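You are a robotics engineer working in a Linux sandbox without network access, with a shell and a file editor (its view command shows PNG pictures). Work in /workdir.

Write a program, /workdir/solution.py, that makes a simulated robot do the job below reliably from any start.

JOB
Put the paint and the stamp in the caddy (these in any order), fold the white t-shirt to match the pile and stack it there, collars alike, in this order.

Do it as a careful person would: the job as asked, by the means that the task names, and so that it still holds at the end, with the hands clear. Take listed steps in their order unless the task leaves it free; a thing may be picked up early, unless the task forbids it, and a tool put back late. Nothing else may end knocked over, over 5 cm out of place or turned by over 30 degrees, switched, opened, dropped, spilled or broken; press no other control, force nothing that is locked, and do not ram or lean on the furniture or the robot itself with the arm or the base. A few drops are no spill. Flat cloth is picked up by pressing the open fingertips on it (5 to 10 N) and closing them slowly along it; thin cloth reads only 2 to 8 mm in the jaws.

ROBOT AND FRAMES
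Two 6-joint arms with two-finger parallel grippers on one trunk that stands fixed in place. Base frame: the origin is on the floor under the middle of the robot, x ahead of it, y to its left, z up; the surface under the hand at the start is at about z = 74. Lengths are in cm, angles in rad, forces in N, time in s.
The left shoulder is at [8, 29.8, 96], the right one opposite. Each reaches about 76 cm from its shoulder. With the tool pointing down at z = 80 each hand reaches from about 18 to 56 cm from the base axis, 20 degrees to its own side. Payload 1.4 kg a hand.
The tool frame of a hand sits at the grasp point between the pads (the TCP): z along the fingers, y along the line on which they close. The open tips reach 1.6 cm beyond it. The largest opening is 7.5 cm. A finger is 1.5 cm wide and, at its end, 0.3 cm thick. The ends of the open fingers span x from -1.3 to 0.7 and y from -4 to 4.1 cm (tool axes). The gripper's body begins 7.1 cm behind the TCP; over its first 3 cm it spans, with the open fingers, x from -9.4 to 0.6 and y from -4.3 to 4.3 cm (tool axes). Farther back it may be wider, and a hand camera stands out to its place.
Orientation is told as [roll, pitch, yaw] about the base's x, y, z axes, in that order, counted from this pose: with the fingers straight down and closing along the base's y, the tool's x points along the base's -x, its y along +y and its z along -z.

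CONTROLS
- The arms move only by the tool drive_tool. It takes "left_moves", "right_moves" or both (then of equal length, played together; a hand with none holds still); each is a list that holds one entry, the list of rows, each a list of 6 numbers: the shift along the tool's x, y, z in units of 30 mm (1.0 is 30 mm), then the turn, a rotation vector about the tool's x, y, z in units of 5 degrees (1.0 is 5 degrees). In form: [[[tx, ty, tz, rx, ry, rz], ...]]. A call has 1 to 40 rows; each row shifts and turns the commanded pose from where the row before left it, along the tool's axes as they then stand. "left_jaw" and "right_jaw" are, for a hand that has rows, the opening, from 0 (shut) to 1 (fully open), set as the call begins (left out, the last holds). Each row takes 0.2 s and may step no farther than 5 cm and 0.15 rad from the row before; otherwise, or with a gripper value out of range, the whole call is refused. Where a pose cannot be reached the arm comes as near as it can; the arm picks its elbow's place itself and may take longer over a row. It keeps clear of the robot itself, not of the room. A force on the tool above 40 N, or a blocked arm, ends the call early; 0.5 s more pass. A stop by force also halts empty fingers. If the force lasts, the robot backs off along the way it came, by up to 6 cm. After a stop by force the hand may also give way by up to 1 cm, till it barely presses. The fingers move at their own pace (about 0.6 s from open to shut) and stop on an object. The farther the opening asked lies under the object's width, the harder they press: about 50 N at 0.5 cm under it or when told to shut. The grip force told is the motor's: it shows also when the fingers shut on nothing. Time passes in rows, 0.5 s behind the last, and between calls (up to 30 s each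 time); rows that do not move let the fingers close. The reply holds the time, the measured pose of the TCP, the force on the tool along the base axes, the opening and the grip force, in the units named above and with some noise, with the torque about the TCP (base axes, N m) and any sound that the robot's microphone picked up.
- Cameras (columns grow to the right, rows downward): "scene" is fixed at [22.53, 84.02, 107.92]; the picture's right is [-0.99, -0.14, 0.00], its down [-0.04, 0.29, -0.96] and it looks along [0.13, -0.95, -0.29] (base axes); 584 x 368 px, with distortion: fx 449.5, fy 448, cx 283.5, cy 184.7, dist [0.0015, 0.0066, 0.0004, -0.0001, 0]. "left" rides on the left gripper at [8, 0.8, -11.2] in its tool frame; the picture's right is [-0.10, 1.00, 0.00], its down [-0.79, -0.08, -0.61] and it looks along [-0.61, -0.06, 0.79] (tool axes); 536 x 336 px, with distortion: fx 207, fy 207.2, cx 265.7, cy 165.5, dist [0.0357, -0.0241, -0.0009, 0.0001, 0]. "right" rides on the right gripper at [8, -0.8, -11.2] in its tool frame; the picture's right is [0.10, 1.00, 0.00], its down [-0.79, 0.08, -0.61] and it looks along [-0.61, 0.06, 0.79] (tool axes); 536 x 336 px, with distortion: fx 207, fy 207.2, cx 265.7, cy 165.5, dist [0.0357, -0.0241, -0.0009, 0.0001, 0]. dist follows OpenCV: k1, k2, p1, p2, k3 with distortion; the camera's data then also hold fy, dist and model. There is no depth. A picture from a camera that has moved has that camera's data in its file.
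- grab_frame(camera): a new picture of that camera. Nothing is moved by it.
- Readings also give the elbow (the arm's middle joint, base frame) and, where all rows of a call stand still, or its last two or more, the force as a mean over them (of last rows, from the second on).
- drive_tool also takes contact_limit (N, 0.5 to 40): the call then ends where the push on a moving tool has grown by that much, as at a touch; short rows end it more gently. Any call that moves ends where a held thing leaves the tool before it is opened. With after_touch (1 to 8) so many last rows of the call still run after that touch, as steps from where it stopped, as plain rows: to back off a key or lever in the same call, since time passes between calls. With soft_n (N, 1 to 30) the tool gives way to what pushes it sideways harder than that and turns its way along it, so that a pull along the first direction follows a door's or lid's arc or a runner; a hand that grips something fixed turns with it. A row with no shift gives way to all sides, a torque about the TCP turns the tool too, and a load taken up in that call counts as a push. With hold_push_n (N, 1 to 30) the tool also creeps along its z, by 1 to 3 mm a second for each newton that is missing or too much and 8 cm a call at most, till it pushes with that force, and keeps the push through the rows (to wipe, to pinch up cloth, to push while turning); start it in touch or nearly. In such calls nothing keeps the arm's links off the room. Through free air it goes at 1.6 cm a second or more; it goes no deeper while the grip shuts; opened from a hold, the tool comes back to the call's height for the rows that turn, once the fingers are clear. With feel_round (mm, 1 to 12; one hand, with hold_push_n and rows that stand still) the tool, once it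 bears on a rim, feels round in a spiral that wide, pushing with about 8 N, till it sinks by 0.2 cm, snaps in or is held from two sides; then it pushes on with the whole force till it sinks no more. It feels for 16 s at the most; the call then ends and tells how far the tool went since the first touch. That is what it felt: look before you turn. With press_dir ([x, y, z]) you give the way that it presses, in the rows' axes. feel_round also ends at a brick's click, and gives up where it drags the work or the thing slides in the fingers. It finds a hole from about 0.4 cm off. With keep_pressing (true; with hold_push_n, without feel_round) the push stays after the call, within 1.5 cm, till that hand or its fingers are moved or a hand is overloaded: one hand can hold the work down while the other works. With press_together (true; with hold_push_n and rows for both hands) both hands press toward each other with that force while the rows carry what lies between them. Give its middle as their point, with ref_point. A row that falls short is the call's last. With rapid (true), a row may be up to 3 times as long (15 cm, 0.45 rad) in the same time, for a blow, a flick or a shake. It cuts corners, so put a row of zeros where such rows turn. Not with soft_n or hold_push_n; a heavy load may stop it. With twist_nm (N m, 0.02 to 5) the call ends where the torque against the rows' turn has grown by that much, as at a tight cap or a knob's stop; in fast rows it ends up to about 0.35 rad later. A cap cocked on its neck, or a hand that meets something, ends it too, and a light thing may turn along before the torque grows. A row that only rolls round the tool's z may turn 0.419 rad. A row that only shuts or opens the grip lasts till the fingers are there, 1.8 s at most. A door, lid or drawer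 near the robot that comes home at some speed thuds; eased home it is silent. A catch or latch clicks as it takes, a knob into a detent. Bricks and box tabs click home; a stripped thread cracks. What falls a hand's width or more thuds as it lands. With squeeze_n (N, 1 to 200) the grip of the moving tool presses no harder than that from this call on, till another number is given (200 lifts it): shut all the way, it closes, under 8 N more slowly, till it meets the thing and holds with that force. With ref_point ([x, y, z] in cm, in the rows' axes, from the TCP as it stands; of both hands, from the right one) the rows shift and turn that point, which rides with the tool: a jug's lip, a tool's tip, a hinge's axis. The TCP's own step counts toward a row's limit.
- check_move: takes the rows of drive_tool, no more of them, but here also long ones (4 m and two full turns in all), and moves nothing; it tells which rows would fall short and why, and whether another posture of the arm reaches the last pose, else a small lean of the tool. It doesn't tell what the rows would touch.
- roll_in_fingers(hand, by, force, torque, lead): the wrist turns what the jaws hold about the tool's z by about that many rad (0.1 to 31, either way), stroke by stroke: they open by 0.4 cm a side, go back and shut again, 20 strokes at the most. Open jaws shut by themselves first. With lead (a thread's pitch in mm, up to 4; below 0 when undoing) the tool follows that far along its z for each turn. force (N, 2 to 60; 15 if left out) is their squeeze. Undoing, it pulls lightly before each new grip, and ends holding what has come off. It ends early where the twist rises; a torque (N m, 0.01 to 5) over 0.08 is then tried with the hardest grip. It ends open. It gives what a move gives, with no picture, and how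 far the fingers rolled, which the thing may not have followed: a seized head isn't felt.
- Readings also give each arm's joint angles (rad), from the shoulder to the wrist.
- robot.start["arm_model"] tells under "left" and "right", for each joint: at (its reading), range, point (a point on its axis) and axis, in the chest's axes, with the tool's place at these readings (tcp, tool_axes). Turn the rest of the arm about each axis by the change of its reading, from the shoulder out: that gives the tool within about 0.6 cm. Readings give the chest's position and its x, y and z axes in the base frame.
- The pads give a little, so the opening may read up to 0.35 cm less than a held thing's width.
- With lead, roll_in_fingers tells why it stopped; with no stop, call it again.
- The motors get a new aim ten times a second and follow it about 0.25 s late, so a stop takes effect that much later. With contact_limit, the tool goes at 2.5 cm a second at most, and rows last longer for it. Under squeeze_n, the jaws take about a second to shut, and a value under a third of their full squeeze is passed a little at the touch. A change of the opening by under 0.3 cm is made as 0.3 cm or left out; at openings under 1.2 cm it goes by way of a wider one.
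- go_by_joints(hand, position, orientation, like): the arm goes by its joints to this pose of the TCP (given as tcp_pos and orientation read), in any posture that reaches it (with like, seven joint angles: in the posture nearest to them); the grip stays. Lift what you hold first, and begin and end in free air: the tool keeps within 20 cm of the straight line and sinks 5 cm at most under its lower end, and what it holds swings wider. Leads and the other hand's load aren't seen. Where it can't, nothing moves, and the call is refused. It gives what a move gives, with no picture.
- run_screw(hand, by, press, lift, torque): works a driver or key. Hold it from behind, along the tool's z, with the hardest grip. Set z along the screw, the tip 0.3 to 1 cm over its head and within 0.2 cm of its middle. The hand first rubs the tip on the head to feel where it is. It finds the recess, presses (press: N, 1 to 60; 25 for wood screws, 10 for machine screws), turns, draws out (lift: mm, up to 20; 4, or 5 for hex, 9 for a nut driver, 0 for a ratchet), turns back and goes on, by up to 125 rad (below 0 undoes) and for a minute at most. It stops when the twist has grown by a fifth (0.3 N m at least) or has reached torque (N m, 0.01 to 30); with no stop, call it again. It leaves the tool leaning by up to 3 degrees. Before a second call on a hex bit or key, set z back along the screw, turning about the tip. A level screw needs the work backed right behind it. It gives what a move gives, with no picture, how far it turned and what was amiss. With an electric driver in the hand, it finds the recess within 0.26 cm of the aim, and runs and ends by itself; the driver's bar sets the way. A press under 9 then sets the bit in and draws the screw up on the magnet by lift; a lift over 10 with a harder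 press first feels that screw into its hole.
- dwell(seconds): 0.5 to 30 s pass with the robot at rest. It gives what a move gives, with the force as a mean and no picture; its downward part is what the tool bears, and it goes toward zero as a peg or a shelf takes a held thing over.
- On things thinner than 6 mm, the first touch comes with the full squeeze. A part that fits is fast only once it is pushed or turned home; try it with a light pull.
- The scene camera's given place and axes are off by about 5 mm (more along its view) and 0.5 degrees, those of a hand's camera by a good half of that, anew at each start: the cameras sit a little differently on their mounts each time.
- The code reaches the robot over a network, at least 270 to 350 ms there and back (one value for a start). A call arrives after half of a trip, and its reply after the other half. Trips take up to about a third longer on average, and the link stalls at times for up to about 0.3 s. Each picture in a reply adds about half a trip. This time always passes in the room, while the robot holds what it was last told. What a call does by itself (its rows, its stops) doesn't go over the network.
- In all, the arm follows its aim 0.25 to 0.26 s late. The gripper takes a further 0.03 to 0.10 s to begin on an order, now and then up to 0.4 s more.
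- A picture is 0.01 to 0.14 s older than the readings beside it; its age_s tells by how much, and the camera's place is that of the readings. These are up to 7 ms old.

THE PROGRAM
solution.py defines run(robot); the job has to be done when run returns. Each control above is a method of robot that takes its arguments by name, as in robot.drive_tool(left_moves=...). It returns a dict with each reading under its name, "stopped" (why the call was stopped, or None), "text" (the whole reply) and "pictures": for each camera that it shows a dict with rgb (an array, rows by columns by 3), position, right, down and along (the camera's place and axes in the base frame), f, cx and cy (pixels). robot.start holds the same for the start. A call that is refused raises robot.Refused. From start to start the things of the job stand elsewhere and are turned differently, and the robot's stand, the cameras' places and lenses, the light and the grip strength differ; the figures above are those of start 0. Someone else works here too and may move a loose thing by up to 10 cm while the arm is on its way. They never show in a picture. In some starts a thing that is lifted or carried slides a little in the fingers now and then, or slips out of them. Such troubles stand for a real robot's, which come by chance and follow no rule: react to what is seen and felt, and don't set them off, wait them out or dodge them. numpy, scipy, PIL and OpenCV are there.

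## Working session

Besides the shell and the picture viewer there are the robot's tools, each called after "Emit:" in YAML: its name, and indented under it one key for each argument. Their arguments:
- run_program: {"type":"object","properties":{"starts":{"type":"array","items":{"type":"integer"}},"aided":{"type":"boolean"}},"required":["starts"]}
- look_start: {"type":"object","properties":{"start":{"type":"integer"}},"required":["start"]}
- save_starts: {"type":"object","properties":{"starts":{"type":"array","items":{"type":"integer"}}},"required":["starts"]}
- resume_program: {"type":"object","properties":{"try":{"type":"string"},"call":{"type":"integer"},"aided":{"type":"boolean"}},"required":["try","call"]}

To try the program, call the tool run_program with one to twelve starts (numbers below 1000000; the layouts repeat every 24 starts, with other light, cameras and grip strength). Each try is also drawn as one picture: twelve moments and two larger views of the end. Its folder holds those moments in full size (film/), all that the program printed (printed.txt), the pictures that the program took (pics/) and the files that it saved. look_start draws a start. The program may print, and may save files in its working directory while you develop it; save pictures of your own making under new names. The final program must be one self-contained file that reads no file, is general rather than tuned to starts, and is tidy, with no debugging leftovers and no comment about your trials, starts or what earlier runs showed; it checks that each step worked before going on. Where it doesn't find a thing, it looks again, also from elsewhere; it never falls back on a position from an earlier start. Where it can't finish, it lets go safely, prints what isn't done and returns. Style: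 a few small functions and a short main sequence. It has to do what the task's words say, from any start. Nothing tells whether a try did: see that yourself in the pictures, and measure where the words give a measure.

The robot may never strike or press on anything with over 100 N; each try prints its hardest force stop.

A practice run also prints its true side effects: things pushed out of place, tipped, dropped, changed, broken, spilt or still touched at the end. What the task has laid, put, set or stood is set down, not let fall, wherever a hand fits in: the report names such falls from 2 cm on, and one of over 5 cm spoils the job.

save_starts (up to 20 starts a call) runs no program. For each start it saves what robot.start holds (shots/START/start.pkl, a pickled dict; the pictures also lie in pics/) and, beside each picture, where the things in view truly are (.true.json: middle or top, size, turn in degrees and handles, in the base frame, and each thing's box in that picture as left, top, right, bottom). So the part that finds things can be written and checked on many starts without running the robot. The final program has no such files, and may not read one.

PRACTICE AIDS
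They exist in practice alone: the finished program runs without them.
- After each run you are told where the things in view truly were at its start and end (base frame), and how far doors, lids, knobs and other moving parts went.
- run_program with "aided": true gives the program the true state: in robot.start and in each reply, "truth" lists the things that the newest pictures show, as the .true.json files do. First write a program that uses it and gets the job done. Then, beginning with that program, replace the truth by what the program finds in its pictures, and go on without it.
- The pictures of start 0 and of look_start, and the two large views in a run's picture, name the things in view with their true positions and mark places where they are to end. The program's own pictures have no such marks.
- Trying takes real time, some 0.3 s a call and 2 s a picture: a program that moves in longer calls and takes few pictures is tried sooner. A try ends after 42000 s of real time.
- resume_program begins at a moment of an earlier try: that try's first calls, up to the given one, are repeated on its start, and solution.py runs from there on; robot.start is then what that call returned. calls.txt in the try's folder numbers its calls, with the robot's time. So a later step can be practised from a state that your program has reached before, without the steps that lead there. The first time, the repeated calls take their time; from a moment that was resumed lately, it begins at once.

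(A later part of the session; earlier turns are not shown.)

Emit:
run_program:
  starts: [120,121,123,124,125,127,128,129,132,133,137,142]
  aided: true

```text
start 120: the program ran to its end; ended at 777 s after 364 calls; force stops 0; side effects: none; picture: runs/038_start120/film.png
truly, at the start (base frame, cm): paint middle [44.8, 24.0, 78.7], turned 163.0 degrees; caddy top [38.0, 33.5, 74.4], turned -90.0 degrees; stamp middle [54.6, 10.1, 77.1], turned -127.0 degrees; white t-shirt middle [32.9, -11.3, 76.2], its own corners (two of the hem, then the upper outer ends) [[27.3, -12.0, 74.3], [33.4, -10.9, 74.2], [34.1, -18.2, 74.1], [32.2, 1.0, 74.2]], the middle of its top edge [38.3, -9.4, 74.2], 22% lying open; caddy middle [38.0, 33.5, 75.7], turned -90.0 degrees; folded yellow t-shirt middle [44.8, -33.7, 77.1], turned -68.0 degrees; folded yellow t-shirt middle [45.6, -32.9, 75.0], turned -71.0 degrees
truly, at the end (base frame, cm): paint middle [41.3, 32.3, 79.1], turned 177.0 degrees; caddy top [37.8, 33.0, 74.4], turned -88.0 degrees; stamp middle [35.1, 32.5, 77.5], turned -96.0 degrees; white t-shirt middle [45.7, -33.7, 79.3], its own corners (two of the hem, then the upper outer ends) [[53.9, -29.4, 78.3], [52.6, -37.3, 78.3], [47.2, -35.2, 79.7], [48.4, -36.4, 78.3]], the middle of its top edge [57.2, -31.1, 78.3], 30% lying open; caddy middle [37.8, 33.0, 75.7], turned -88.0 degrees; folded yellow t-shirt middle [47.4, -32.2, 77.1], turned -76.0 degrees; folded yellow t-shirt middle [48.5, -31.0, 75.0], turned -78.0 degrees

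start 121: the program ran to its end; ended at 1356 s after 638 calls; force stops 0; side effects: none; picture: runs/038_start121/film.png
truly, at the start (base frame, cm): paint middle [33.7, 7.1, 78.7], turned 104.0 degrees; caddy top [46.5, 12.5, 74.4], turned -142.0 degrees; stamp middle [40.6, -0.2, 77.1], turned -137.0 degrees; white t-shirt middle [50.5, -17.7, 76.2], its own corners (two of the hem, then the upper outer ends) [[45.5, -20.1, 74.3], [50.9, -17.1, 74.2], [53.9, -23.8, 74.1], [45.9, -6.3, 74.2]], the middle of its top edge [55.0, -14.1, 74.2], 22% lying open; caddy middle [46.5, 12.5, 75.7], turned -142.0 degrees
truly, at the end (base frame, cm): paint middle [47.6, 9.5, 79.1], turned 118.0 degrees; caddy top [46.2, 13.0, 74.4], turned -142.0 degrees; stamp middle [43.9, 15.0, 77.5], turned -118.0 degrees; white t-shirt middle [48.8, -59.2, 79.5], its own corners (two of the hem, then the upper outer ends) [[55.9, -59.1, 78.3], [55.7, -59.4, 78.7], [51.3, -57.8, 79.8], [50.5, -62.8, 78.2]], the middle of its top edge [61.1, -56.7, 78.3], 28% lying open; folded yellow t-shirt middle [51.7, -58.3, 77.1], turned -78.0 degrees; folded yellow t-shirt middle [52.6, -56.2, 75.0], turned -80.0 degrees; caddy middle [46.2, 13.0, 75.7], turned -142.0 degrees

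start 123: the program ran to its end; ended at 1412 s after 636 calls; force stops 0; side effects: none; picture: runs/038_start123/film.png
truly, at the start (base frame, cm): paint middle [25.0, -18.2, 78.7], turned 130.0 degrees; caddy top [61.2, -6.7, 74.4], turned -135.0 degrees; stamp middle [37.1, -11.1, 77.1], turned -105.0 degrees; white t-shirt middle [31.0, -41.6, 76.2], its own corners (two of the hem, then the upper outer ends) [[26.4, -38.5, 74.3], [31.7, -41.6, 74.2], [27.5, -47.6, 74.1], [38.5, -31.8, 74.2]], the middle of its top edge [36.4, -43.6, 74.2], 22% lying open; caddy middle [61.2, -6.7, 75.7], turned -135.0 degrees; folded yellow t-shirt middle [5.5, -54.9, 77.1], turned -158.0 degrees; folded yellow t-shirt middle [6.4, -55.2, 75.0], turned -160.0 degrees
truly, at the end (base frame, cm): paint middle [63.1, -9.6, 79.1], turned 32.0 degrees; caddy top [61.4, -6.8, 74.4], turned -136.0 degrees; stamp middle [59.9, -4.9, 77.5], turned -112.0 degrees; white t-shirt middle [5.1, -58.9, 79.4], its own corners (two of the hem, then the upper outer ends) [[10.2, -67.6, 78.3], [2.2, -65.6, 78.3], [2.2, -56.0, 78.3], [7.3, -65.0, 78.9]], the middle of its top edge [9.4, -69.4, 78.4], 31% lying open; folded yellow t-shirt middle [5.8, -59.4, 77.1], turned -163.0 degrees; folded yellow t-shirt middle [6.7, -59.8, 75.0], turned -164.0 degrees
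Not done (fold_and_stack): out of wall time

start 124: the program ran to its end; ended at 1085 s after 512 calls; force stops 0; side effects: none; picture: runs/038_start124/film.png
truly, at the start (base frame, cm): paint middle [43.5, 14.0, 78.7], turned 117.0 degrees; caddy top [56.0, 10.3, 74.4], turned -37.0 degrees; stamp middle [25.8, 8.7, 77.1], turned -156.0 degrees; white t-shirt middle [46.7, -10.8, 76.2], its own corners (two of the hem, then the upper outer ends) [[41.7, -13.2, 74.3], [47.1, -10.2, 74.2], [50.0, -17.0, 74.1], [42.2, 0.6, 74.2]], the middle of its top edge [51.2, -7.3, 74.2], 22% lying open; caddy middle [56.0, 10.3, 75.7], turned -37.0 degrees; folded yellow t-shirt middle [53.0, -40.6, 77.1], turned -56.0 degrees; folded yellow t-shirt middle [53.5, -40.1, 75.0], turned -59.0 degrees
truly, at the end (base frame, cm): paint middle [59.1, 12.8, 79.1], turned -175.0 degrees; caddy top [56.0, 10.5, 74.4], turned -35.0 degrees; stamp middle [55.1, 8.2, 77.5], turned -95.0 degrees; white t-shirt middle [53.0, -41.4, 79.6], its own corners (two of the hem, then the upper outer ends) [[59.5, -36.8, 78.3], [60.0, -40.4, 78.7], [55.0, -38.9, 79.0], [56.9, -44.9, 78.2]], the middle of its top edge [63.0, -34.8, 78.3], 27% lying open; folded yellow t-shirt middle [54.0, -40.4, 77.1], turned -63.0 degrees; folded yellow t-shirt middle [53.3, -35.6, 75.0], turned -67.0 degrees

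start 125: the program ran to its end; ended at 1202 s after 539 calls; force stops 0; side effects: none; picture: runs/038_start125/film.png
truly, at the start (base frame, cm): paint middle [58.7, -29.8, 78.7], turned -118.0 degrees; caddy top [50.7, -20.2, 74.4], turned -131.0 degrees; stamp middle [48.9, -4.6, 77.1], turned 37.0 degrees; white t-shirt middle [28.9, -30.5, 76.2], its own corners (two of the hem, then the upper outer ends) [[23.5, -29.3, 74.3], [29.6, -30.3, 74.2], [27.7, -37.4, 74.1], [32.4, -18.7, 74.2]], the middle of its top edge [34.7, -30.5, 74.2], 22% lying open; caddy middle [50.7, -20.2, 75.7], turned -131.0 degrees; folded yellow t-shirt middle [6.5, -51.1, 77.1], turned -128.0 degrees; folded yellow t-shirt middle [8.0, -51.3, 75.0], turned -131.0 degrees
truly, at the end (base frame, cm): paint middle [52.4, -23.8, 79.1], turned -139.0 degrees; caddy top [50.3, -20.5, 74.4], turned -132.0 degrees; stamp middle [47.9, -19.0, 77.5], turned 20.0 degrees; white t-shirt middle [49.2, -11.2, 75.4], its own corners (two of the hem, then the upper outer ends) [[64.0, -20.1, 74.2], [38.7, -17.9, 76.5], [25.6, -13.1, 75.6], [62.6, 1.6, 75.3]], the middle of its top edge [49.1, -8.4, 76.4], 37% lying open; folded yellow t-shirt middle [6.7, -54.1, 77.1], turned -125.0 degrees; folded yellow t-shirt middle [8.4, -54.0, 75.0], turned -127.0 degrees; caddy middle [50.3, -20.5, 75.7], turned -132.0 degrees
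Not done (fold_and_stack): out of wall time

start 127: the program ran to its end; ended at 1313 s after 597 calls; force stops 0; side effects: none; picture: runs/038_start127/film.png
truly, at the start (base frame, cm): paint middle [33.0, -22.5, 78.7], turned -42.0 degrees; caddy top [65.9, -27.4, 74.4], turned -27.0 degrees; stamp middle [49.2, -17.6, 77.1], turned -179.0 degrees; white t-shirt middle [34.8, -37.2, 76.2], its own corners (two of the hem, then the upper outer ends) [[29.3, -36.6, 74.3], [35.4, -37.0, 74.2], [34.4, -44.2, 74.1], [37.0, -25.1, 74.2]], the middle of its top edge [40.5, -36.6, 74.2], 22% lying open; folded yellow t-shirt middle [18.8, -47.7, 77.1], turned -149.0 degrees; folded yellow t-shirt middle [19.4, -48.4, 75.0], turned -152.0 degrees
truly, at the end (base frame, cm): paint middle [68.5, -25.6, 79.1], turned 24.0 degrees; caddy top [65.6, -28.0, 74.4], turned -30.0 degrees; stamp middle [64.7, -31.0, 77.5], turned -171.0 degrees; white t-shirt middle [55.9, -10.1, 74.8], its own corners (two of the hem, then the upper outer ends) [[64.0, 3.9, 75.1], [62.9, -21.9, 75.6], [57.1, -27.3, 74.1], [60.7, 6.3, 74.4]], the middle of its top edge [67.9, -10.1, 74.3], 48% lying open; folded yellow t-shirt middle [18.5, -49.6, 77.1], turned -144.0 degrees; folded yellow t-shirt middle [19.0, -50.5, 75.0], turned -147.0 degrees
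Not done (fold_and_stack): out of wall time

start 128: the program ran to its end; ended at 1127 s after 492 calls; force stops 0; side effects: none; picture: runs/038_start128/film.png
truly, at the start (base frame, cm): paint middle [40.7, 6.8, 78.7], turned -5.0 degrees; caddy top [50.6, 13.9, 74.4], turned 15.0 degrees; stamp middle [26.0, 11.7, 77.1], turned 132.0 degrees; white t-shirt middle [30.0, -13.8, 76.2], its own corners (two of the hem, then the upper outer ends) [[24.5, -14.7, 74.3], [30.5, -13.4, 74.2], [31.4, -20.7, 74.1], [28.9, -1.6, 74.2]], the middle of its top edge [35.4, -11.7, 74.2], 22% lying open; caddy middle [50.6, 13.9, 75.7], turned 15.0 degrees
truly, at the end (base frame, cm): paint middle [51.8, 10.8, 79.1], turned 6.0 degrees; caddy top [50.6, 14.1, 74.4], turned 15.0 degrees; stamp middle [49.6, 16.8, 77.5], turned 160.0 degrees; white t-shirt middle [40.5, 0.3, 74.8], its own corners (two of the hem, then the upper outer ends) [[57.8, 9.0, 75.1], [59.7, -14.8, 74.2], [32.0, -22.0, 75.4], [32.3, 21.6, 74.8]], the middle of its top edge [38.1, 2.5, 74.6], 61% lying open; folded yellow t-shirt middle [44.8, -50.0, 77.1], turned -104.0 degrees; folded yellow t-shirt middle [45.8, -49.9, 75.0], turned -106.0 degrees
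Not done (fold_and_stack): out of wall time

start 129: the program ran to its end; ended at 1417 s after 656 calls; force stops 1, the hardest at 42 N; side effects: none; picture: runs/038_start129/film.png
truly, at the start (base frame, cm): paint middle [34.3, 15.9, 78.7], turned 113.0 degrees; caddy top [54.1, 13.0, 74.4], turned 154.0 degrees; stamp middle [36.1, 0.7, 77.1], turned -131.0 degrees; white t-shirt middle [42.2, -17.9, 76.2], its own corners (two of the hem, then the upper outer ends) [[36.6, -18.2, 74.3], [42.8, -17.5, 74.2], [42.9, -24.9, 74.1], [42.4, -5.6, 74.2]], the middle of its top edge [47.7, -16.4, 74.2], 22% lying open; caddy middle [54.1, 13.0, 75.7], turned 154.0 degrees
truly, at the end (base frame, cm): paint middle [56.4, 15.3, 79.1], turned -180.0 degrees; caddy top [53.4, 13.2, 74.4], turned 155.0 degrees; stamp middle [52.9, 10.8, 77.5], turned -106.0 degrees; white t-shirt middle [45.0, -45.0, 79.7], its own corners (two of the hem, then the upper outer ends) [[53.0, -45.7, 78.3], [52.2, -47.0, 79.6], [48.7, -46.3, 78.9], [45.8, -52.5, 78.3]], the middle of its top edge [55.5, -41.6, 78.7], 23% lying open; folded yellow t-shirt middle [46.9, -46.2, 77.1], turned -82.0 degrees; folded yellow t-shirt middle [47.2, -44.6, 75.0], turned -81.0 degrees
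Not done (fold_and_stack): out of wall time

start 132: the program ran to its end; ended at 1010 s after 473 calls; force stops 0; side effects: none; picture: runs/038_start132/film.png
truly, at the start (base frame, cm): paint middle [65.0, 15.7, 78.7], turned -5.0 degrees; caddy top [43.0, 38.5, 74.4], turned -90.0 degrees; stamp middle [36.9, 18.7, 77.1], turned -9.0 degrees; white t-shirt middle [44.1, -4.0, 76.2], its own corners (two of the hem, then the upper outer ends) [[39.3, -6.8, 74.3], [44.4, -3.4, 74.2], [48.0, -9.8, 74.1], [38.5, 7.0, 74.2]], the middle of its top edge [48.3, 0.0, 74.2], 22% lying open; caddy middle [43.0, 38.5, 75.7], turned -90.0 degrees; folded yellow t-shirt middle [38.3, -27.7, 77.1], turned -110.0 degrees; folded yellow t-shirt middle [39.3, -27.4, 75.0], turned -113.0 degrees
truly, at the end (base frame, cm): paint middle [46.3, 38.3, 79.1], turned 21.0 degrees; caddy top [43.0, 38.5, 74.4], turned -90.0 degrees; stamp middle [40.2, 37.9, 77.5], turned 24.0 degrees; white t-shirt middle [56.6, 8.9, 74.7], its own corners (two of the hem, then the upper outer ends) [[49.2, 9.7, 74.7], [57.9, 31.8, 74.9], [40.3, 22.3, 74.4], [65.0, -15.9, 75.4]], the middle of its top edge [45.0, -1.6, 74.2], 61% lying open; folded yellow t-shirt middle [37.7, -28.4, 77.1], turned -107.0 degrees; caddy middle [43.0, 38.5, 75.7], turned -90.0 degrees
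Not done (fold_and_stack): out of wall time

start 133: the program ran to its end; ended at 1075 s after 503 calls; force stops 2, the hardest at 40 N; side effects: none; picture: runs/038_start133/film.png
truly, at the start (base frame, cm): paint middle [22.7, 13.7, 78.7], turned 69.0 degrees; caddy top [47.7, 16.4, 74.4], turned -70.0 degrees; stamp middle [34.7, 4.0, 77.1], turned 150.0 degrees; white t-shirt middle [30.4, -13.1, 76.2], its own corners (two of the hem, then the upper outer ends) [[24.9, -13.5, 74.3], [31.0, -12.7, 74.2], [31.3, -20.1, 74.1], [30.3, -0.8, 74.2]], the middle of its top edge [35.9, -11.5, 74.2], 22% lying open; caddy middle [47.7, 16.4, 75.7], turned -70.0 degrees
truly, at the end (base frame, cm): paint middle [50.4, 18.9, 79.1], turned 129.0 degrees; caddy top [47.3, 16.7, 74.4], turned -70.0 degrees; stamp middle [44.7, 15.3, 77.5], turned 86.0 degrees; white t-shirt middle [30.0, -55.1, 79.4], its own corners (two of the hem, then the upper outer ends) [[34.9, -56.1, 78.3], [36.3, -60.1, 79.0], [33.6, -57.8, 79.5], [25.5, -56.7, 78.3]], the middle of its top edge [40.4, -55.8, 78.3], 27% lying open; folded yellow t-shirt middle [31.6, -56.5, 77.1], turned -101.0 degrees; folded yellow t-shirt middle [32.7, -56.9, 75.0], turned -102.0 degrees; caddy middle [47.3, 16.7, 75.7], turned -70.0 degrees

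start 137: the program ran to its end; ended at 1032 s after 464 calls; force stops 0; side effects: none; picture: runs/038_start137/film.png
truly, at the start (base frame, cm): paint middle [26.2, 1.0, 78.7], turned 172.0 degrees; caddy top [23.8, 14.6, 74.4], turned -68.0 degrees; stamp middle [41.1, 1.3, 77.1], turned 92.0 degrees; white t-shirt middle [41.1, -14.0, 76.2], its own corners (two of the hem, then the upper outer ends) [[35.8, -15.5, 74.3], [41.6, -13.5, 74.2], [43.3, -20.7, 74.1], [38.7, -2.0, 74.2]], the middle of its top edge [46.2, -11.3, 74.2], 22% lying open; caddy middle [23.8, 14.6, 75.7], turned -68.0 degrees; folded yellow t-shirt middle [46.3, -43.4, 77.1], turned -60.0 degrees; folded yellow t-shirt middle [46.9, -42.9, 75.0], turned -62.0 degrees
truly, at the end (base frame, cm): paint middle [27.1, 14.2, 79.1], turned -82.0 degrees; caddy top [23.8, 14.6, 74.4], turned -68.0 degrees; stamp middle [21.3, 13.2, 77.5], turned 6.0 degrees; white t-shirt middle [59.1, -7.1, 74.8], its own corners (two of the hem, then the upper outer ends) [[56.3, 12.5, 74.2], [52.7, 11.1, 74.5], [45.4, -13.4, 74.7], [53.3, -15.6, 74.1]], the middle of its top edge [67.2, -25.5, 76.1], 61% lying open; folded yellow t-shirt middle [46.3, -43.4, 77.1], turned -60.0 degrees; folded yellow t-shirt middle [46.9, -42.9, 75.0], turned -62.0 degrees; caddy middle [23.8, 14.6, 75.7], turned -68.0 degrees
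Not done (fold_and_stack): out of wall time

start 142: the program ran to its end; ended at 1109 s after 514 calls; force stops 0; side effects: none; picture: runs/038_start142/film.png
truly, at the start (base frame, cm): paint middle [53.1, -24.8, 78.7], turned 130.0 degrees; caddy top [42.4, -6.9, 74.4], turned 48.0 degrees; stamp middle [46.7, -27.4, 77.1], turned 51.0 degrees; white t-shirt middle [32.2, -40.0, 76.2], its own corners (two of the hem, then the upper outer ends) [[27.2, -37.6, 74.3], [32.9, -40.0, 74.2], [29.5, -46.5, 74.1], [38.3, -29.3, 74.2]], the middle of its top edge [37.8, -41.3, 74.2], 22% lying open; caddy middle [42.4, -6.9, 75.7], turned 48.0 degrees; folded yellow t-shirt middle [15.2, -57.6, 77.1], turned -129.0 degrees; folded yellow t-shirt middle [16.6, -57.8, 75.0], turned -131.0 degrees
truly, at the end (base frame, cm): paint middle [45.4, -8.8, 79.1], turned 125.0 degrees; caddy top [42.2, -7.4, 74.4], turned 47.0 degrees; stamp middle [40.1, -5.8, 77.5], turned 55.0 degrees; white t-shirt middle [53.3, -8.5, 75.2], its own corners (two of the hem, then the upper outer ends) [[38.0, 7.9, 74.0], [38.3, -0.1, 75.0], [44.0, -23.1, 75.8], [68.3, 1.9, 76.1]], the middle of its top edge [58.3, -14.1, 75.9], 40% lying open; folded yellow t-shirt middle [15.5, -58.4, 77.1], turned -139.0 degrees; folded yellow t-shirt middle [16.1, -59.1, 75.0], turned -142.0 degrees
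Not done (fold_and_stack): out of wall time
```

```bash
cd /workdir/runs; for d in 038_*; do echo "== $d"; grep -E "LIE|MISSED|HALVED|PACKET|PLAN|  hold|LENGTH" $d/log.txt | cut -c1-210 ; done | head -150
```

```text
== 038_start120
LIE 0 area 330.0 face True flaw inf cuffs False waist None
LENGTH 41.371400452959605 57
LENGTH 44.29115174161248 57
LENGTH 40.10032446338218 57
LENGTH 45.385446679946725 57
LIE 1 area 914.375 face True flaw 4.06 cuffs False waist None
   hold [] [53.71 18.12] [ 47.13 -11.  ] 0.38
LIE 2 area 1326.25 face False flaw 0.54 cuffs False waist None
   hold ['BY_SLEEVES'] [24.33 -6.21] [63.65  9.1 ] -0.01
LIE 3 area 1272.875 face True flaw 0.37 cuffs False waist None
   hold ['BY_HEM'] [34.33 19.39] [35.77 -9.13] 0.26
LIE 4 area 1375.9375 face True flaw 0.41 cuffs False waist (array([45.3 ,  4.17]), np.float64(-0.03), np.float64(7.993964195251465))
PLAN side 1 held -1 collar 1 pile [ 42. -18.] crease [30. 18.] 3.316125578789226 [  2.6   1.4   4.3   7.  146. ]
HALVED [29.85 17.97] 3.336897905020397 depths [21.86 21.98 19.81 20.39] sleeves [21.6  20.57] middle 0.3 print [-8.3 -0. ] flaws [ 0.31  0.23 -0.15  0.19 -0.54] area 771.625
PACKET [-11.28  10.25 -11.14   9.33] size [21.53 20.48] out [0.94 0.45] print [-2.3   0.88] area 423.1875 pile [ 41.83 -18.64] 0.3093335808064987
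== 038_start121
LIE 0 area 321.4375 face False flaw inf cuffs False waist None
LENGTH 38.727037476319396 57
LENGTH 52.615208779427114 57
LIE 1 area 1034.6875 face False flaw 2.41 cuffs False waist None
   hold ['BY_SLEEVES'] [ 32.62 -25.01] [58.57 11.44] -0.06
   hold ['TO_SWAP'] [58.57 11.44] [ 32.62 -25.01] 0.14
LIE 2 area 787.375 face False flaw 3.64 cuffs True waist None
   hold ['BY_SLEEVES'] [30.56 12.35] [63.99 -1.59] 0.12
LIE 3 area 1077.5625 face False flaw 0.41 cuffs False waist None
   hold ['BY_HEM'] [41.65 15.8 ] [ 40.82 -12.2 ] 0.27
LIE 4 area 1365.5 face True flaw 0.41 cuffs False waist (array([46.97,  0.43]), np.float64(-0.02), np.float64(17.063426786790025))
PLAN side 1 held -1 collar 1 pile [ 42. -18.] crease [34. 18.] 3.141592653589793 [  5.7   1.9   2.5  17.  144. ]
HALVED [33.14 17.64] 3.126283254144763 depths [22.22 22.26 19.55 20.18] sleeves [20.8  20.49] middle 0.1 print [-8.77 -0.  ] flaws [ 0.05  0.12 -0.09  0.08 -0.5 ] area 793.625
PACKET [-10.49  10.11  -9.82   8.62] size [20.61 18.44] out [1.71 0.69] print [-1.4  0.5] area 374.625 pile [ 41.05 -18.02] 0.2171522797329994
LIE 0 area 228.125 face True flaw inf cuffs False waist None
LENGTH 42.59270048238977 57
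LENGTH 35.714635652091204 57
LENGTH 36.22515319169987 57
LENGTH 41.32120532186006 57
LIE 1 area 935.8125 face False flaw 3.55 cuffs False waist None
   hold [] [54.22 10.74] [ 48.78 -19.8 ] 0.13
LIE 2 area 1312.0625 face True flaw 1.55 cuffs False waist None
   hold ['BY_SLEEVES'] [67.48 -2.56] [ 30.4 -14.9] -0.09
   hold ['TO_SWAP'] [ 30.4 -14.9] [67.48 -2.56] 0.11
LIE 3 area 678.25 face True flaw 5.21 cuffs True waist None
   hold ['BY_SLEEVES'] [63.82  1.44] [29.55 -9.95] 0.12
LIE 4 area 1130.0625 face True flaw 0.37 cuffs False waist None
   hold ['BY_HEM'] [39.45  9.78] [ 42.92 -18.57] 0.29
LIE 5 area 1380.5625 face True flaw 0.36 cuffs False waist (array([47.47, -0.71]), np.float64(-0.06), np.float64(15.268787054398288))
PLAN side 1 held -1 collar 1 pile [ 42. -18.] crease [34. 18.] 3.141592653589793 [  5.6   1.7   3.5  21.  143. ]
HALVED [33.31 18.28] 3.1455210489296492 depths [21.66 21.97 19.64 19.74] sleeves [20.44 20.34] middle 0.3 print [-8.4  0. ] flaws [ 0.23  0.16  0.02  0.16 -0.42] area 774.0
PACKET [-11.55   9.74  -9.74   9.13] size [21.29 18.88] out [0.8  0.55] print [-1.9   0.15] area 391.125 pile [ 40.55 -18.5 ] 0.14541797155800845
== 038_start123
LIE 0 area 341.5625 face True flaw inf cuffs False waist None
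LENGTH 42.96668280245771 57
LENGTH 50.46414238076778 57
LIE 1 area 783.875 face False flaw 4.59 cuffs False waist None
   hold [] [59.26 -4.43] [ 41.47 -29.63] 0.29
LIE 2 area 1081.0 face True flaw 2.66 cuffs False waist None
   hold [] [ 51.04 -12.48] [ 50.69 -42.16] 0.25
MISSED the left hand fell short
LIE 3 area 1106.5625 face False flaw 1.53 cuffs False waist None
LENGTH 45.105119852368546 57
LENGTH 44.1710759739484 57
LENGTH 41.04645341889335 57
LENGTH 51.300926593029395 57
LIE 4 area 836.8125 face False flaw 4.08 cuffs False waist None
   hold ['BY_SLEEVES'] [60.64  1.04] [ 39.86 -27.45] 0.14
LIE 5 area 755.8125 face False flaw 4.52 cuffs False waist None
   hold ['BY_SLEEVES'] [ 67.79 -37.35] [69.   -1.38] -1.92
   hold ['TO_SWAP'] [69.   -1.38] [ 67.79 -37.35] -0.22
LENGTH 44.14983857336793 57
LENGTH 48.12739497497435 57
LIE 6 area 1045.8125 face True flaw 0.83 cuffs False waist None
   hold ['BY_HEM'] [39.13 -9.71] [ 37.63 -38.5 ] 0.2
LIE 7 area 1362.125 face False flaw 0.76 cuffs False waist None
   hold ['BY_SLEEVES'] [ 63.42 -36.84] [50.01 -2.69] -1.64
   hold ['TO_SWAP'] [50.01 -2.69] [ 63.42 -36.84] 0.1
LIE 8 area 861.4375 face False flaw 3.12 cuffs True waist None
   hold ['BY_SLEEVES'] [61.85 -0.08] [ 26.84 -12.94] 0.12
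LIE 9 area 1015.8125 face False flaw 0.64 cuffs False waist None
   hold ['BY_HEM'] [ 39.32 -12.33] [ 46.22 -39.18] 0.26
LIE 10 area 1295.125 face True flaw 0.79 cuffs False waist (array([ 45.33, -21.22]), np.float64(0.36), np.float64(12.648545265533215))
PLAN side 1 held -1 collar -1 pile [ 40. -40.] crease [38.  2.] 2.443460952792061 [ 5.1  5.5  2.2 26.  44. ]
HALVED [37.12  1.68] 2.4808862104506186 depths [22.17 22.08 19.56 20.24] sleeves [20.99 21.9 ] middle -0.1 print [-9.12  0.  ] flaws [ 0.32 -0.16  0.2   0.03 -0.74] area 771.5
PACKET [-10.45  10.61 -10.86  10.43] size [21.07 21.3 ] out [1.39 1.87] print [-2.23  1.74] area 438.25 pile [ 39.73 -39.48] 5.131606894266862
== 038_start124
LIE 0 area 335.5 face False flaw inf cuffs False waist None
LENGTH 21.264881648670077 37
LENGTH 45.02704102317796 57
LENGTH 44.087048697948894 57
LENGTH 45.200761403999934 57
LIE 1 area 741.3125 face True flaw 4.05 cuffs False waist None
LENGTH 49.496842446578356 57
LIE 2 area 769.3125 face True flaw 3.87 cuffs False waist None
   hold [] [48.44  4.8 ] [ 49.88 -15.24] 0.1
LIE 3 area 859.5 face False flaw 3.17 cuffs False waist None
LENGTH 46.419043495661484 57
LENGTH 48.687612809441305 57
LIE 4 area 930.125 face True flaw 2.6 cuffs False waist None
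   hold ['BY_SLEEVES'] [56.55 11.68] [ 30.77 -22.54] 0.11
LIE 5 area 1040.0 face True flaw 0.93 cuffs False waist None
   hold ['BY_HEM'] [38.88  8.4 ] [ 44.67 -18.81] 0.27
LIE 6 area 1382.375 face True flaw 0.35 cuffs False waist (array([45.25, -0.6 ]), np.float64(-0.08), np.float64(12.079233169555664))
PLAN side 1 held -1 collar 1 pile [ 44. -18.] crease [30. 18.] 3.316125578789226 [  3.5   1.9   3.5  14.  284. ]
HALVED [28.61 18.8 ] 3.3118578077594725 depths [22.15 23.24 20.23 20.56] sleeves [21.33 21.99] middle 0.8 print [-9.26 -0.  ] flaws [ 0.43  0.43  0.24  0.49 -0.91] area 799.875
PACKET [-11.3   10.49  -8.41   8.61] size [21.78 17.03] out [0.67 0.18] print [-1.   -0.27] area 356.75 pile [ 42.98 -18.99] 0.3334770482060275
== 038_start125
LIE 0 area 330.9375 face True flaw inf cuffs False waist None
LENGTH 37.05442675389108 57
LENGTH 45.26972937845298 57
LENGTH 51.566886155421436 57
LIE 1 area 889.4375 face True flaw 4.36 cuffs False waist None
   hold [] [ 42.08 -13.4 ] [ 47.19 -43.86] 0.15
MISSED the left hand fell short
LIE 2 area 1162.9375 face False flaw 0.68 cuffs False waist None
   hold ['BY_HEM'] [28.96 -7.19] [ 34.59 -33.5 ] 0.12
LIE 3 area 1202.125 face False flaw 1.17 cuffs False waist None
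   hold ['BY_SLEEVES'] [ 63.02 -36.74] [55.69 -4.11] -1.46
   hold ['TO_SWAP'] [55.69 -4.11] [ 63.02 -36.74] 0.2
LIE 4 area 1071.75 face False flaw 2.07 cuffs True waist None
   hold ['BY_SLEEVES'] [61.91 -1.49] [ 26.71 -15.17] 0.1
LIE 5 area 1156.8125 face False flaw 0.48 cuffs False waist None
   hold ['BY_HEM'] [36.6  -8.52] [ 40.97 -35.18] 0.21
LIE 6 area 1322.625 face True flaw 0.55 cuffs False waist (array([ 45.2 , -22.19]), np.float64(0.3), np.float64(11.683047695679512))
PLAN side 1 held -1 collar -1 pile [ 58. -26.] crease [40.  4.] 2.443460952792061 [  7.1   5.7  -0.4 102.   99. ]
HALVED [40.14  4.22] 2.4167355698872828 depths [21.61 22.59 19.16 18.49] sleeves [20.61 19.56] middle 0.1 print [-8.86 -0.  ] flaws [ 0.13  0.27  0.32  0.03 -0.03] area 734.5625
PACKET [-10.22   9.56  -9.56  11.42] size [19.78 20.98] out [0.65 0.7 ] print [-1.25  1.75] area 393.0625 pile [ 57.62 -27.4 ] 5.911052256100094
LIE 0 area 305.0625 face True flaw inf cuffs False waist None
LENGTH 34.97946170792785 57
LENGTH 38.36301130404763 57
LENGTH 42.63913037541296 57
LENGTH 44.83372495527094 57
LIE 1 area 767.9375 face True flaw 4.73 cuffs False waist None
   hold ['BY_SLEEVES'] [ 57.91 -43.85] [ 44.43 -11.81] -1.68
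   hold ['TO_SWAP'] [ 44.43 -11.81] [ 57.91 -43.85] 0.15
LIE 2 area 789.125 face False flaw 4.07 cuffs True waist None
== 038_start127
LIE 0 area 327.8125 face True flaw inf cuffs False waist None
LENGTH 36.58684852425375 57
LENGTH 52.598504968797144 57
LIE 1 area 974.25 face True flaw 2.57 cuffs False waist None
   hold ['BY_SLEEVES'] [ 66.84 -52.2 ] [ 38.5  -17.22] -2.7
   hold ['TO_SWAP'] [ 38.5  -17.22] [ 66.84 -52.2 ] 0.18
LIE 2 area 629.75 face False flaw 5.93 cuffs True waist None
   hold ['BY_SLEEVES'] [63.71 -0.22] [ 29.19 -14.56] 0.2
LIE 3 area 1224.5625 face True flaw 0.35 cuffs False waist None
   hold ['BY_HEM'] [ 41.61 -13.48] [ 45.56 -41.95] 0.18
LIE 4 area 1225.0625 face True flaw 0.72 cuffs False waist (array([ 45.77, -23.8 ]), np.float64(0.44), np.float64(10.76879586746422))
PLAN side 1 held -1 collar -1 pile [ 40. -42.] crease [ 44. -12.] 3.141592653589793 [ 4.7  8.  -0.5 94.   2. ]
HALVED [ 43.54 -12.66] 3.172573495036782 depths [22.01 22.18 19.84 20.1 ] sleeves [19.98 19.3 ] middle -0.6 print [-8.37 -0.  ] flaws [ 0.25  0.32 -0.2   0.37  0.1 ] area 737.8125
PACKET [-12.41  10.12  -8.12   7.42] size [22.53 15.54] out [0.65 1.23] print [-2.26  1.27] area 335.25 pile [ 39.21 -42.86] 5.450653572815284
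LIE 0 area 328.0 face True flaw 11.68 cuffs False waist None
```

```bash
cd /workdir/runs; for d in 038_start127 038_start128 038_start129 038_start13* 038_start142; do echo "== $d"; grep -E "LIE|MISSED|HALVED|PACKET|PLAN|  hold|LENGTH" $d/log.txt | sed 's/np.float64//g; s/LENGTH \([0-9]*\.[0-9]\)[0-9]*/L \1/' | cut -c1-190 | awk '/^L /{printf "%s; ", $0; next} {print}' ; done | tail -n +12
```

```text
HALVED [ 43.54 -12.66] 3.172573495036782 depths [22.01 22.18 19.84 20.1 ] sleeves [19.98 19.3 ] middle -0.6 print [-8.37 -0.  ] flaws [ 0.25  0.32 -0.2   0.37  0.1 ] area 737.8125
PACKET [-12.41  10.12  -8.12   7.42] size [22.53 15.54] out [0.65 1.23] print [-2.26  1.27] area 335.25 pile [ 39.21 -42.86] 5.450653572815284
LIE 0 area 328.0 face True flaw 11.68 cuffs False waist None
L 29.9 37; L 46.6 57; LIE 1 area 899.3125 face False flaw 2.6 cuffs False waist None
   hold ['BY_SLEEVES'] [59.6  -7.52] [ 37.74 -37.65] 0.21
LIE 2 area 1072.4375 face False flaw 0.62 cuffs False waist None
   hold ['BY_HEM'] [ 40.33 -10.27] [ 46.08 -36.94] 0.21
LIE 3 area 1180.0 face True flaw 1.36 cuffs False waist None
   hold ['BY_SLEEVES'] [54.13 -6.58] [ 66.56 -35.21] 0.1
LIE 4 area 1205.4375 face True flaw 0.37 cuffs False waist None
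   hold ['BY_HEM'] [34.65 -7.44] [ 38.79 -34.79] 0.22
LIE 5 area 1297.25 face True flaw 1.03 cuffs False waist None
   hold ['BY_SLEEVES'] [54.6  -4.36] [ 63.86 -39.12] 0.14
LIE 6 area 1218.3125 face True flaw 0.46 cuffs False waist None
   hold ['BY_HEM'] [ 34.33 -10.54] [ 41.53 -37.65] 0.24
LIE 7 area 1294.5625 face True flaw 0.73 cuffs False waist (array([ 46.8 , -26.04]), (0.33), (7.9167630395289805))
PLAN side 1 held -1 collar -1 pile [ 40. -38.] crease [ 46. -10.] 3.141592653589793 [ 5.   8.6 -0.8 92.  30. ]
HALVED [ 45.53 -12.22] 3.175752276830698 depths [20.   22.22 18.57 20.89] sleeves [20.21 18.43] middle -2.2 print [-8.39 -0.  ] flaws [0.24 0.33 0.99 1.27 0.54] area 714.875
LIE 0 area 728.6875 face True flaw 4.0 cuffs True waist None
== 038_start128
LIE 0 area 322.9375 face True flaw inf cuffs False waist None
L 38.6 57; L 41.8 57; L 44.6 57; L 45.1 57; LIE 1 area 963.125 face False flaw 2.4 cuffs False waist None
   hold ['BY_SLEEVES'] [ 30.48 -24.81] [56.84 11.17] -0.05
   hold ['TO_SWAP'] [56.84 11.17] [ 30.48 -24.81] 0.2
LIE 2 area 701.0625 face False flaw 5.18 cuffs True waist None
   hold ['BY_SLEEVES'] [25.71 -1.21] [63.08 -0.98] 0.11
LIE 3 area 1106.3125 face False flaw 0.5 cuffs False waist None
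   hold ['BY_HEM'] [35.91 13.59] [ 38.45 -14.34] 0.21
LIE 4 area 1379.875 face True flaw 0.32 cuffs False waist (array([45.48,  0.73]), (0.03), (18.14554714779571))
PLAN side 1 held -1 collar 1 pile [ 38. -20.] crease [32. 14.] 3.316125578789226 [  4.9   0.8   5.3   5.  157. ]
HALVED [31.87 13.38] 3.322237542700838 depths [22.39 21.82 20.53 20.22] sleeves [23.01 20.3 ] middle 0.0 print [-8.29  0.  ] flaws [ 0.32  0.5  -0.14  0.03 -0.4 ] area 797.8125
MISSED the left hand fell short
LIE 0 area 310.4375 face False flaw inf cuffs False waist None
L 45.8 57; L 36.7 57; L 40.6 57; L 40.7 57; LIE 1 area 781.625 face True flaw 5.02 cuffs False waist None
   hold [] [41.39 18.78] [56.45  5.35] 0.11
LIE 2 area 709.4375 face False flaw 4.68 cuffs False waist None
L 47.3 57; LIE 3 area 1080.75 face False flaw 0.61 cuffs False waist None
== 038_start129
LIE 0 area 329.8125 face True flaw inf cuffs False waist None
L 37.9 57; L 50.5 57; LIE 1 area 734.6875 face True flaw 4.15 cuffs False waist None
   hold [] [51.78  3.44] [ 31.51 -23.26] 0.19
LIE 2 area 985.5 face False flaw 0.69 cuffs False waist None
   hold ['BY_HEM'] [50.74 -3.14] [50.52 24.38] -0.09
   hold ['BY_HEM'] [50.52 24.38] [50.74 -3.14] 0.12
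LIE 3 area 1307.25 face True flaw 0.28 cuffs False waist (array([41.88,  2.33]), (0.03), (19.945225804991665))
PLAN side 1 held -1 collar 1 pile [ 38. -18.] crease [32. 14.] 3.316125578789226 [  4.4   0.8   3.7   2.  165. ]
HALVED [31.17 13.62] 3.3163859977777093 depths [22.59 22.18 20.4  19.6 ] sleeves [20.71 20.23] middle -0.3 print [-9.17 -0.  ] flaws [ 0.36  0.07  0.17  0.18 -0.37] area 765.1875
PACKET [-9.49 10.5  -4.5   9.95] size [19.99 14.46] out [2.1  0.74] print [-0.87  0.83] area 280.0625 pile [ 35.74 -18.35] 5.812624637984973
LIE 0 area 260.0 face False flaw 12.4 cuffs False waist None
L 45.5 57; L 41.8 57; L 43.8 57; L 41.6 57; LIE 1 area 557.4375 face False flaw 6.53 cuffs False waist None
   hold ['BY_SLEEVES'] [ 49.37 -12.37] [31.21 17.99] 0.04
MISSED the left hand fell short
LIE 2 area 554.5 face False flaw 6.59 cuffs False waist None
   hold ['BY_SLEEVES'] [ 49.33 -12.39] [31.38 18.21] 0.04
LIE 3 area 923.6875 face True flaw 2.5 cuffs False waist None
   hold ['BY_SLEEVES'] [ 35.7  -11.22] [60.53 16.24] -0.2
   hold ['TO_SWAP'] [60.53 16.24] [ 35.7  -11.22] 0.12
LIE 4 area 785.5625 face False flaw 2.89 cuffs True waist None
   hold ['BY_SLEEVES'] [26.66 -0.94] [63.5   3.66] 0.1
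LIE 5 area 1009.0625 face True flaw 1.27 cuffs False waist None
   hold ['BY_HEM'] [38.72 18.6 ] [37.18 -8.82] 0.23
LIE 6 area 1359.4375 face True flaw 0.36 cuffs False waist (array([45.02,  0.55]), (-0.02), (18.948628218566007))
PLAN side 1 held -1 collar 1 pile [ 38. -18.] crease [32. 14.] 3.316125578789226 [  4.3   0.8   3.6   2.  163. ]
HALVED [31.07 14.71] 3.3073325454163296 depths [21.94 21.91 20.34 20.02] sleeves [20.29 19.95] middle 0.9 print [-9.49 -0.  ] flaws [ 0.61 -0.53  0.52  0.53 -0.22] area 771.1875
PACKET [-11.53   8.4   -6.08  10.44] size [19.93 16.52] out [2.26 0.73] print [-0.71  1.5 ] area 330.75 pile [ 36.2  -18.08] 5.8796695986712
== 038_start132
LIE 0 area 341.3125 face False flaw inf cuffs False waist None
L 43.8 57; L 43.0 57; L 47.0 57; LIE 1 area 1104.0625 face False flaw 0.5 cuffs False waist None
   hold ['BY_HEM'] [36.64 18.27] [38.28 -9.68] 0.23
LIE 2 area 1408.0625 face True flaw 0.41 cuffs False waist (array([45.36,  2.97]), (-0.04), (4.973532676696777))
PLAN side 1 held -1 collar 1 pile [ 38. -20.] crease [42. 10.] 3.141592653589793 [ 3.2  2.2  2.9  0.  82. ]
HALVED [40.81 10.1 ] 3.1455382708803845 depths [22.66 22.72 20.89 20.74] sleeves [20.6  21.66] middle -0.1 print [-8.84  0.  ] flaws [ 0.11  0.36 -0.31  0.08 -0.55] area 789.8125
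PACKET [-11.17  10.94  -8.43   8.63] size [22.11 17.06] out [1.91 0.48] print [-1.54  0.27] area 362.3125 pile [ 37.6  -19.65] -0.41860377043234265
LIE 0 area 293.8125 face True flaw inf cuffs False waist None
L 33.5 57; L 41.9 37; L 27.6 37; L 40.3 57; LIE 1 area 534.3125 face False flaw 10.97 cuffs False waist None
L 46.5 57; L 34.8 37; L 35.0 57; L 48.7 57; LIE 2 area 910.5 face True flaw 3.97 cuffs False waist None
== 038_start133
LIE 0 area 325.1875 face True flaw inf cuffs False waist None
L 37.6 57; L 41.0 57; L 47.2 57; LIE 1 area 817.0625 face True flaw 3.23 cuffs False waist None
   hold [] [53.65  4.21] [ 37.22 -21.04] 0.22
LIE 2 area 1041.0 face False flaw 0.78 cuffs False waist None
   hold ['BY_HEM'] [54.45 -1.54] [50.42 22.15] -0.0
MISSED the left hand fell short
LIE 3 area 1050.0 face False flaw 0.99 cuffs False waist None
   hold ['BY_SLEEVES'] [22.66 24.34] [ 26.76 -12.07] 0.14
MISSED the left hand fell short
LIE 4 area 393.0 face False flaw 7.41 cuffs False waist None
L 42.9 57; L 44.9 57; L 42.8 57; L 50.9 57; LIE 5 area 1036.4375 face True flaw 2.28 cuffs False waist None
   hold ['BY_SLEEVES'] [57.68 11.12] [ 38.42 -22.35] 0.17
LIE 6 area 1338.6875 face True flaw 0.29 cuffs False waist (array([50.71, -1.66]), (-0.16), (8.508010932562577))
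PLAN side 1 held -1 collar 1 pile [ 38. -18.] crease [32. 16.] 3.316125578789226 [  4.8   1.1   5.4   0.  230. ]
HALVED [31.71 16.19] 3.3184913846449846 depths [23.55 21.65 21.59 19.08] sleeves [21.85 20.82] middle 0.3 print [-9.44  0.  ] flaws [ 0.57  0.5   0.64  0.17 -0.66] area 794.1875
PACKET [-10.21  10.55  -9.52   9.07] size [20.76 18.59] out [1.44 1.33] print [-0.75 -0.03] area 385.75 pile [ 36.93 -18.3 ] 6.0827806025164435
== 038_start137
LIE 0 area 335.8125 face False flaw inf cuffs False waist None
L 40.8 57; L 39.6 57; L 41.9 57; L 46.6 57; LIE 1 area 897.1875 face False flaw 3.09 cuffs False waist None
   hold ['BY_SLEEVES'] [ 34.1  -13.71] [58.37 11.36] -0.06
   hold ['TO_SWAP'] [58.37 11.36] [ 34.1  -13.71] 0.29
LIE 2 area 804.875 face True flaw 4.33 cuffs True waist None
   hold ['BY_SLEEVES'] [26.39 -8.02] [59.42  5.86] 0.1
LIE 3 area 973.0 face True flaw 3.11 cuffs False waist None
L 48.0 57; LIE 4 area 805.6875 face True flaw 4.4 cuffs False waist None
L 47.3 57; LIE 5 area 756.3125 face True flaw 5.38 cuffs False waist None
   hold ['BY_SLEEVES'] [39.06 28.6 ] [51.72 -6.4 ] 0.21
LIE 6 area 779.25 face True flaw 4.24 cuffs False waist None
L 45.4 57; L 39.1 57; L 39.5 57; L 45.9 57; LIE 7 area 744.6875 face False flaw 4.75 cuffs False waist None
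   hold ['BY_SLEEVES'] [55.75 -2.93] [38.85 27.79] 0.05
LIE 8 area 845.4375 face False flaw 3.27 cuffs False waist None
   hold ['BY_SLEEVES'] [39.93  7.41] [ 67.15 -22.64] 0.11
LIE 9 area 934.4375 face True flaw 2.87 cuffs False waist None
== 038_start142
LIE 0 area 327.0625 face False flaw inf cuffs False waist None
L 36.6 57; L 48.2 57; LIE 1 area 1006.8125 face True flaw 2.39 cuffs False waist None
   hold ['BY_SLEEVES'] [ 60.85 -47.98] [ 35.48 -12.74] -2.15
   hold ['TO_SWAP'] [ 35.48 -12.74] [ 60.85 -47.98] 0.18
LIE 2 area 614.8125 face False flaw 6.09 cuffs True waist None
   hold ['BY_SLEEVES'] [62.81 -0.32] [ 26.73 -15.69] 0.14
LIE 3 area 1123.75 face True flaw 0.42 cuffs False waist None
   hold ['BY_HEM'] [ 36.16 -10.81] [ 41.54 -37.97] 0.22
LIE 4 area 1322.875 face True flaw 0.43 cuffs False waist (array([ 44.94, -20.93]), (0.41), (13.38080818344271))
PLAN side 1 held -1 collar -1 pile [ 58. -28.] crease [38.  2.] 2.443460952792061 [  7.2   5.6   0.7 116.   72. ]
HALVED [37.7   1.99] 2.4117780998517024 depths [22.67 22.18 19.72 19.65] sleeves [20.02 20.39] middle 0.0 print [-9.2  0. ] flaws [ 0.39  0.11  0.19  0.03 -0.26] area 764.375
PACKET [-12.19   8.33  -6.9   10.07] size [20.53 16.96] out [1.02 2.33] print [-1.17 -0.71] area 349.3125 pile [ 57.54 -29.25] 5.503085103501319
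LIE 0 area 282.8125 face True flaw inf cuffs False waist None
L 40.9 57; L 47.7 57; LIE 1 area 789.5625 face True flaw 4.39 cuffs False waist None
   hold [] [ 42.28 -15.38] [ 57.53 -42.04] 0.16
MISSED the left hand fell short
LIE 2 area 695.0 face True flaw 5.15 cuffs False waist None
L 44.1 57; L 50.9 57; LIE 3 area 1063.9375 face False flaw 2.36 cuffs False waist None
   hold ['BY_SLEEVES'] [59.38 -1.43] [ 33.36 -32.68] 0.2
LIE 4 area 1150.125 face True flaw 0.37 cuffs False waist None
```

```bash
cd /workdir/dev; python3 t45.py '038_*'; cat t45.py; cat t44.py
```

```text
start120/k309 corners [-10.98   9.43 -12.29  -9.47   6.67 -10.91   9.98   7.67] sides [21.03 18.94 19.02 18.87] neck [10.09 -1.19] 78.3 centre [-1.68 -0.89]
start121/k279 corners [ -9.14   8.49 -11.1   -9.2    6.76  -9.97  12.21   5.93] sides [21.5  17.8  17.87 16.81] neck [ 8.62 -1.06] 78.3 centre [-1.04 -0.77]
start121/k548 corners [-12.47   8.4  -10.77  -9.03   8.41  -9.82   8.56   8.45] sides [21.03 17.51 19.2  18.27] neck [ 9.82 -0.22] 78.3 centre [-2.6  -0.12]
start123/k526 corners [-11.68 -13.     7.06  -9.52  10.84  10.03  -6.64  10.59] sides [24.12 19.06 19.92 17.49] neck [10.32  0.74] 78.6 centre [-0.97 -0.03]
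start124/k377 corners [-10.46   7.   -10.29  -8.09   9.4   -8.98  11.15   7.66] sides [21.62 15.09 19.71 16.74] neck [10.78  0.8 ] 78.3 centre [-0.9  -0.23]
start125/k356 corners [-9.07  8.59 -9.79 -9.08  7.9  -9.04  9.87 12.33] sides [19.3  17.69 17.7  21.47] neck [9.89 2.36] 78.6 centre [-0.42  1.02]
start127/k300 corners [ -9.73  -7.93   5.28  -9.56  10.56   6.2  -12.14   7.11] sides [15.23 15.1  16.61 22.71] neck [9.89 0.85] 78.3 centre [-2.32  0.07]
start129/k277 corners [-7.59 -4.36  9.36 -4.16 12.94  8.44 -7.51  9.37] sides [13.73 16.95 13.09 20.47] neck [10.56  2.74] 78.4 centre [0.72 2.45]
start129/k553 corners [-10.11  -5.1    7.55  -6.47  11.79   8.82 -11.41   9.68] sides [14.83 17.71 15.87 23.22] neck [9.47 3.8 ] 78.7 centre [-1.26  1.94]
start132/k225 corners [ -9.06  -8.68   9.42  -8.88  12.22   6.48 -12.21   8.74] sides [17.71 18.48 15.62 24.53] neck [10.28  1.24] 78.3 centre [-0.95  0.4 ]
start133/k398 corners [ -9.96  -9.37  10.32  -9.23  10.85   7.2  -10.57  10.2 ] sides [19.58 20.28 16.45 21.63] neck [9.56 0.  ] 78.3 centre [-0.73 -0.05]
start142/k282 corners [-10.49  -5.8    7.1   -8.23   7.84  10.79 -13.46   8.29] sides [14.4  17.76 19.03 21.44] neck [8.57 1.95] 78.3 centre [-1.97  1.37]
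{'name': 'white t-shirt', 'centre': [57.1, -26.9, 79.6], 'corners': [[46.0, -26.0, 80.2], [56.8, -40.1, 78.8], [70.7, -27.1, 78.9], [53.8, -13.9, 78.4]], 'top_z': 82.4, 'own_corners': [[61.6, -31.2, 78.3], [58.7, -34.8, 79.2], [61.2, -30.0, 79.9], [55.3, -31.1, 78.3]], 'lies_open': 0.26, 'neck': [65.0, -33.9, 78.3]}
from core import *
import glob,sys
for f in sorted(sum([glob.glob('/workdir/runs/'+g+'/k*.pkl') for g in sys.argv[1:]],[])):
    rig,views,t=load(f); pile=rig.things[PILE].site
    c=np.array(t['corners'])[:,:2]; l=pile.local(c)
    print(f[-17:-4],'corners',l.ravel(),'sides',np.linalg.norm(c-np.roll(c,1,0),axis=1),'neck',pile.local(np.array(t['neck'][:2])),t['neck'][2],'centre',pile.local(np.array(t['centre'][:2])))
print(t)
from core import *
import glob,sys
T=[]
for f in sys.argv[1:]:
    rig,views,t=load('/workdir/runs/'+f+'.pkl')
    pile=rig.things[PILE].site
    g=Grid((-17,-15),(17,15),0.1); g.xy=pile(g.xy[...,:1],g.xy[...,1:]); hues,seen=from_above(views,g,PILE.height+2); im=show(hues,seen)
    def px(p): a,b=pile.local(np.array(p[:2])); return int(im.shape[1]-(b+15)/.1),int(im.shape[0]-(a+17)/.1)
    cv2.polylines(im,[np.array([px(pile(a,b)) for a,b in((11.3,9.3),(11.3,-9.3),(-11.3,-9.3),(-11.3,9.3))])],True,(0,0,255))
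    for k,p in named(t).items(): cv2.putText(im,k,np.array(px(p))+[-3,3],0,.45,(255,0,0))
    cv2.putText(im,f[-9:],(3,14),0,.5,(0,0,255))
    d=f.split('/'); n=int(d[1][1:]); S=sorted([g for g in glob.glob('/workdir/runs/'+d[0]+'/s*.png') if -9<int(g.split('/')[-1][1:-4])-n<3],key=lambda g:int(g.split('/')[-1][1:-4]))
    w=im.shape[1]
    raw=views[0].lens['rgb'][:,:,::-1]; raw=cv2.resize(raw[20:320,118:418],(w,w))
    sc=[cv2.resize(cv2.imread(s)[y:y+h,150:300],(w,2*h),interpolation=cv2.INTER_CUBIC) for s,y,h in zip(S[-2:],(40,160),(170,80))]
    T.append(np.vstack([im,raw]+sc))
H=max(len(t) for t in T); T=[np.pad(t,((0,H-len(t)),(0,0),(0,0))) for t in T]
cv2.imwrite('v.png',np.hstack(T))
```

```bash
cd /workdir/dev; python3 t44.py 038_start120/k309 038_start121/k279 038_start121/k548 038_start123/k526 038_start124/k377 038_start125/k356; cp v.png v1.png; python3 t44.py 038_start127/k300 038_start129/k277 038_start129/k553 038_start132/k225 038_start133/k398 038_start142/k282; cp v.png v2.png
```

```text
(no output)
```

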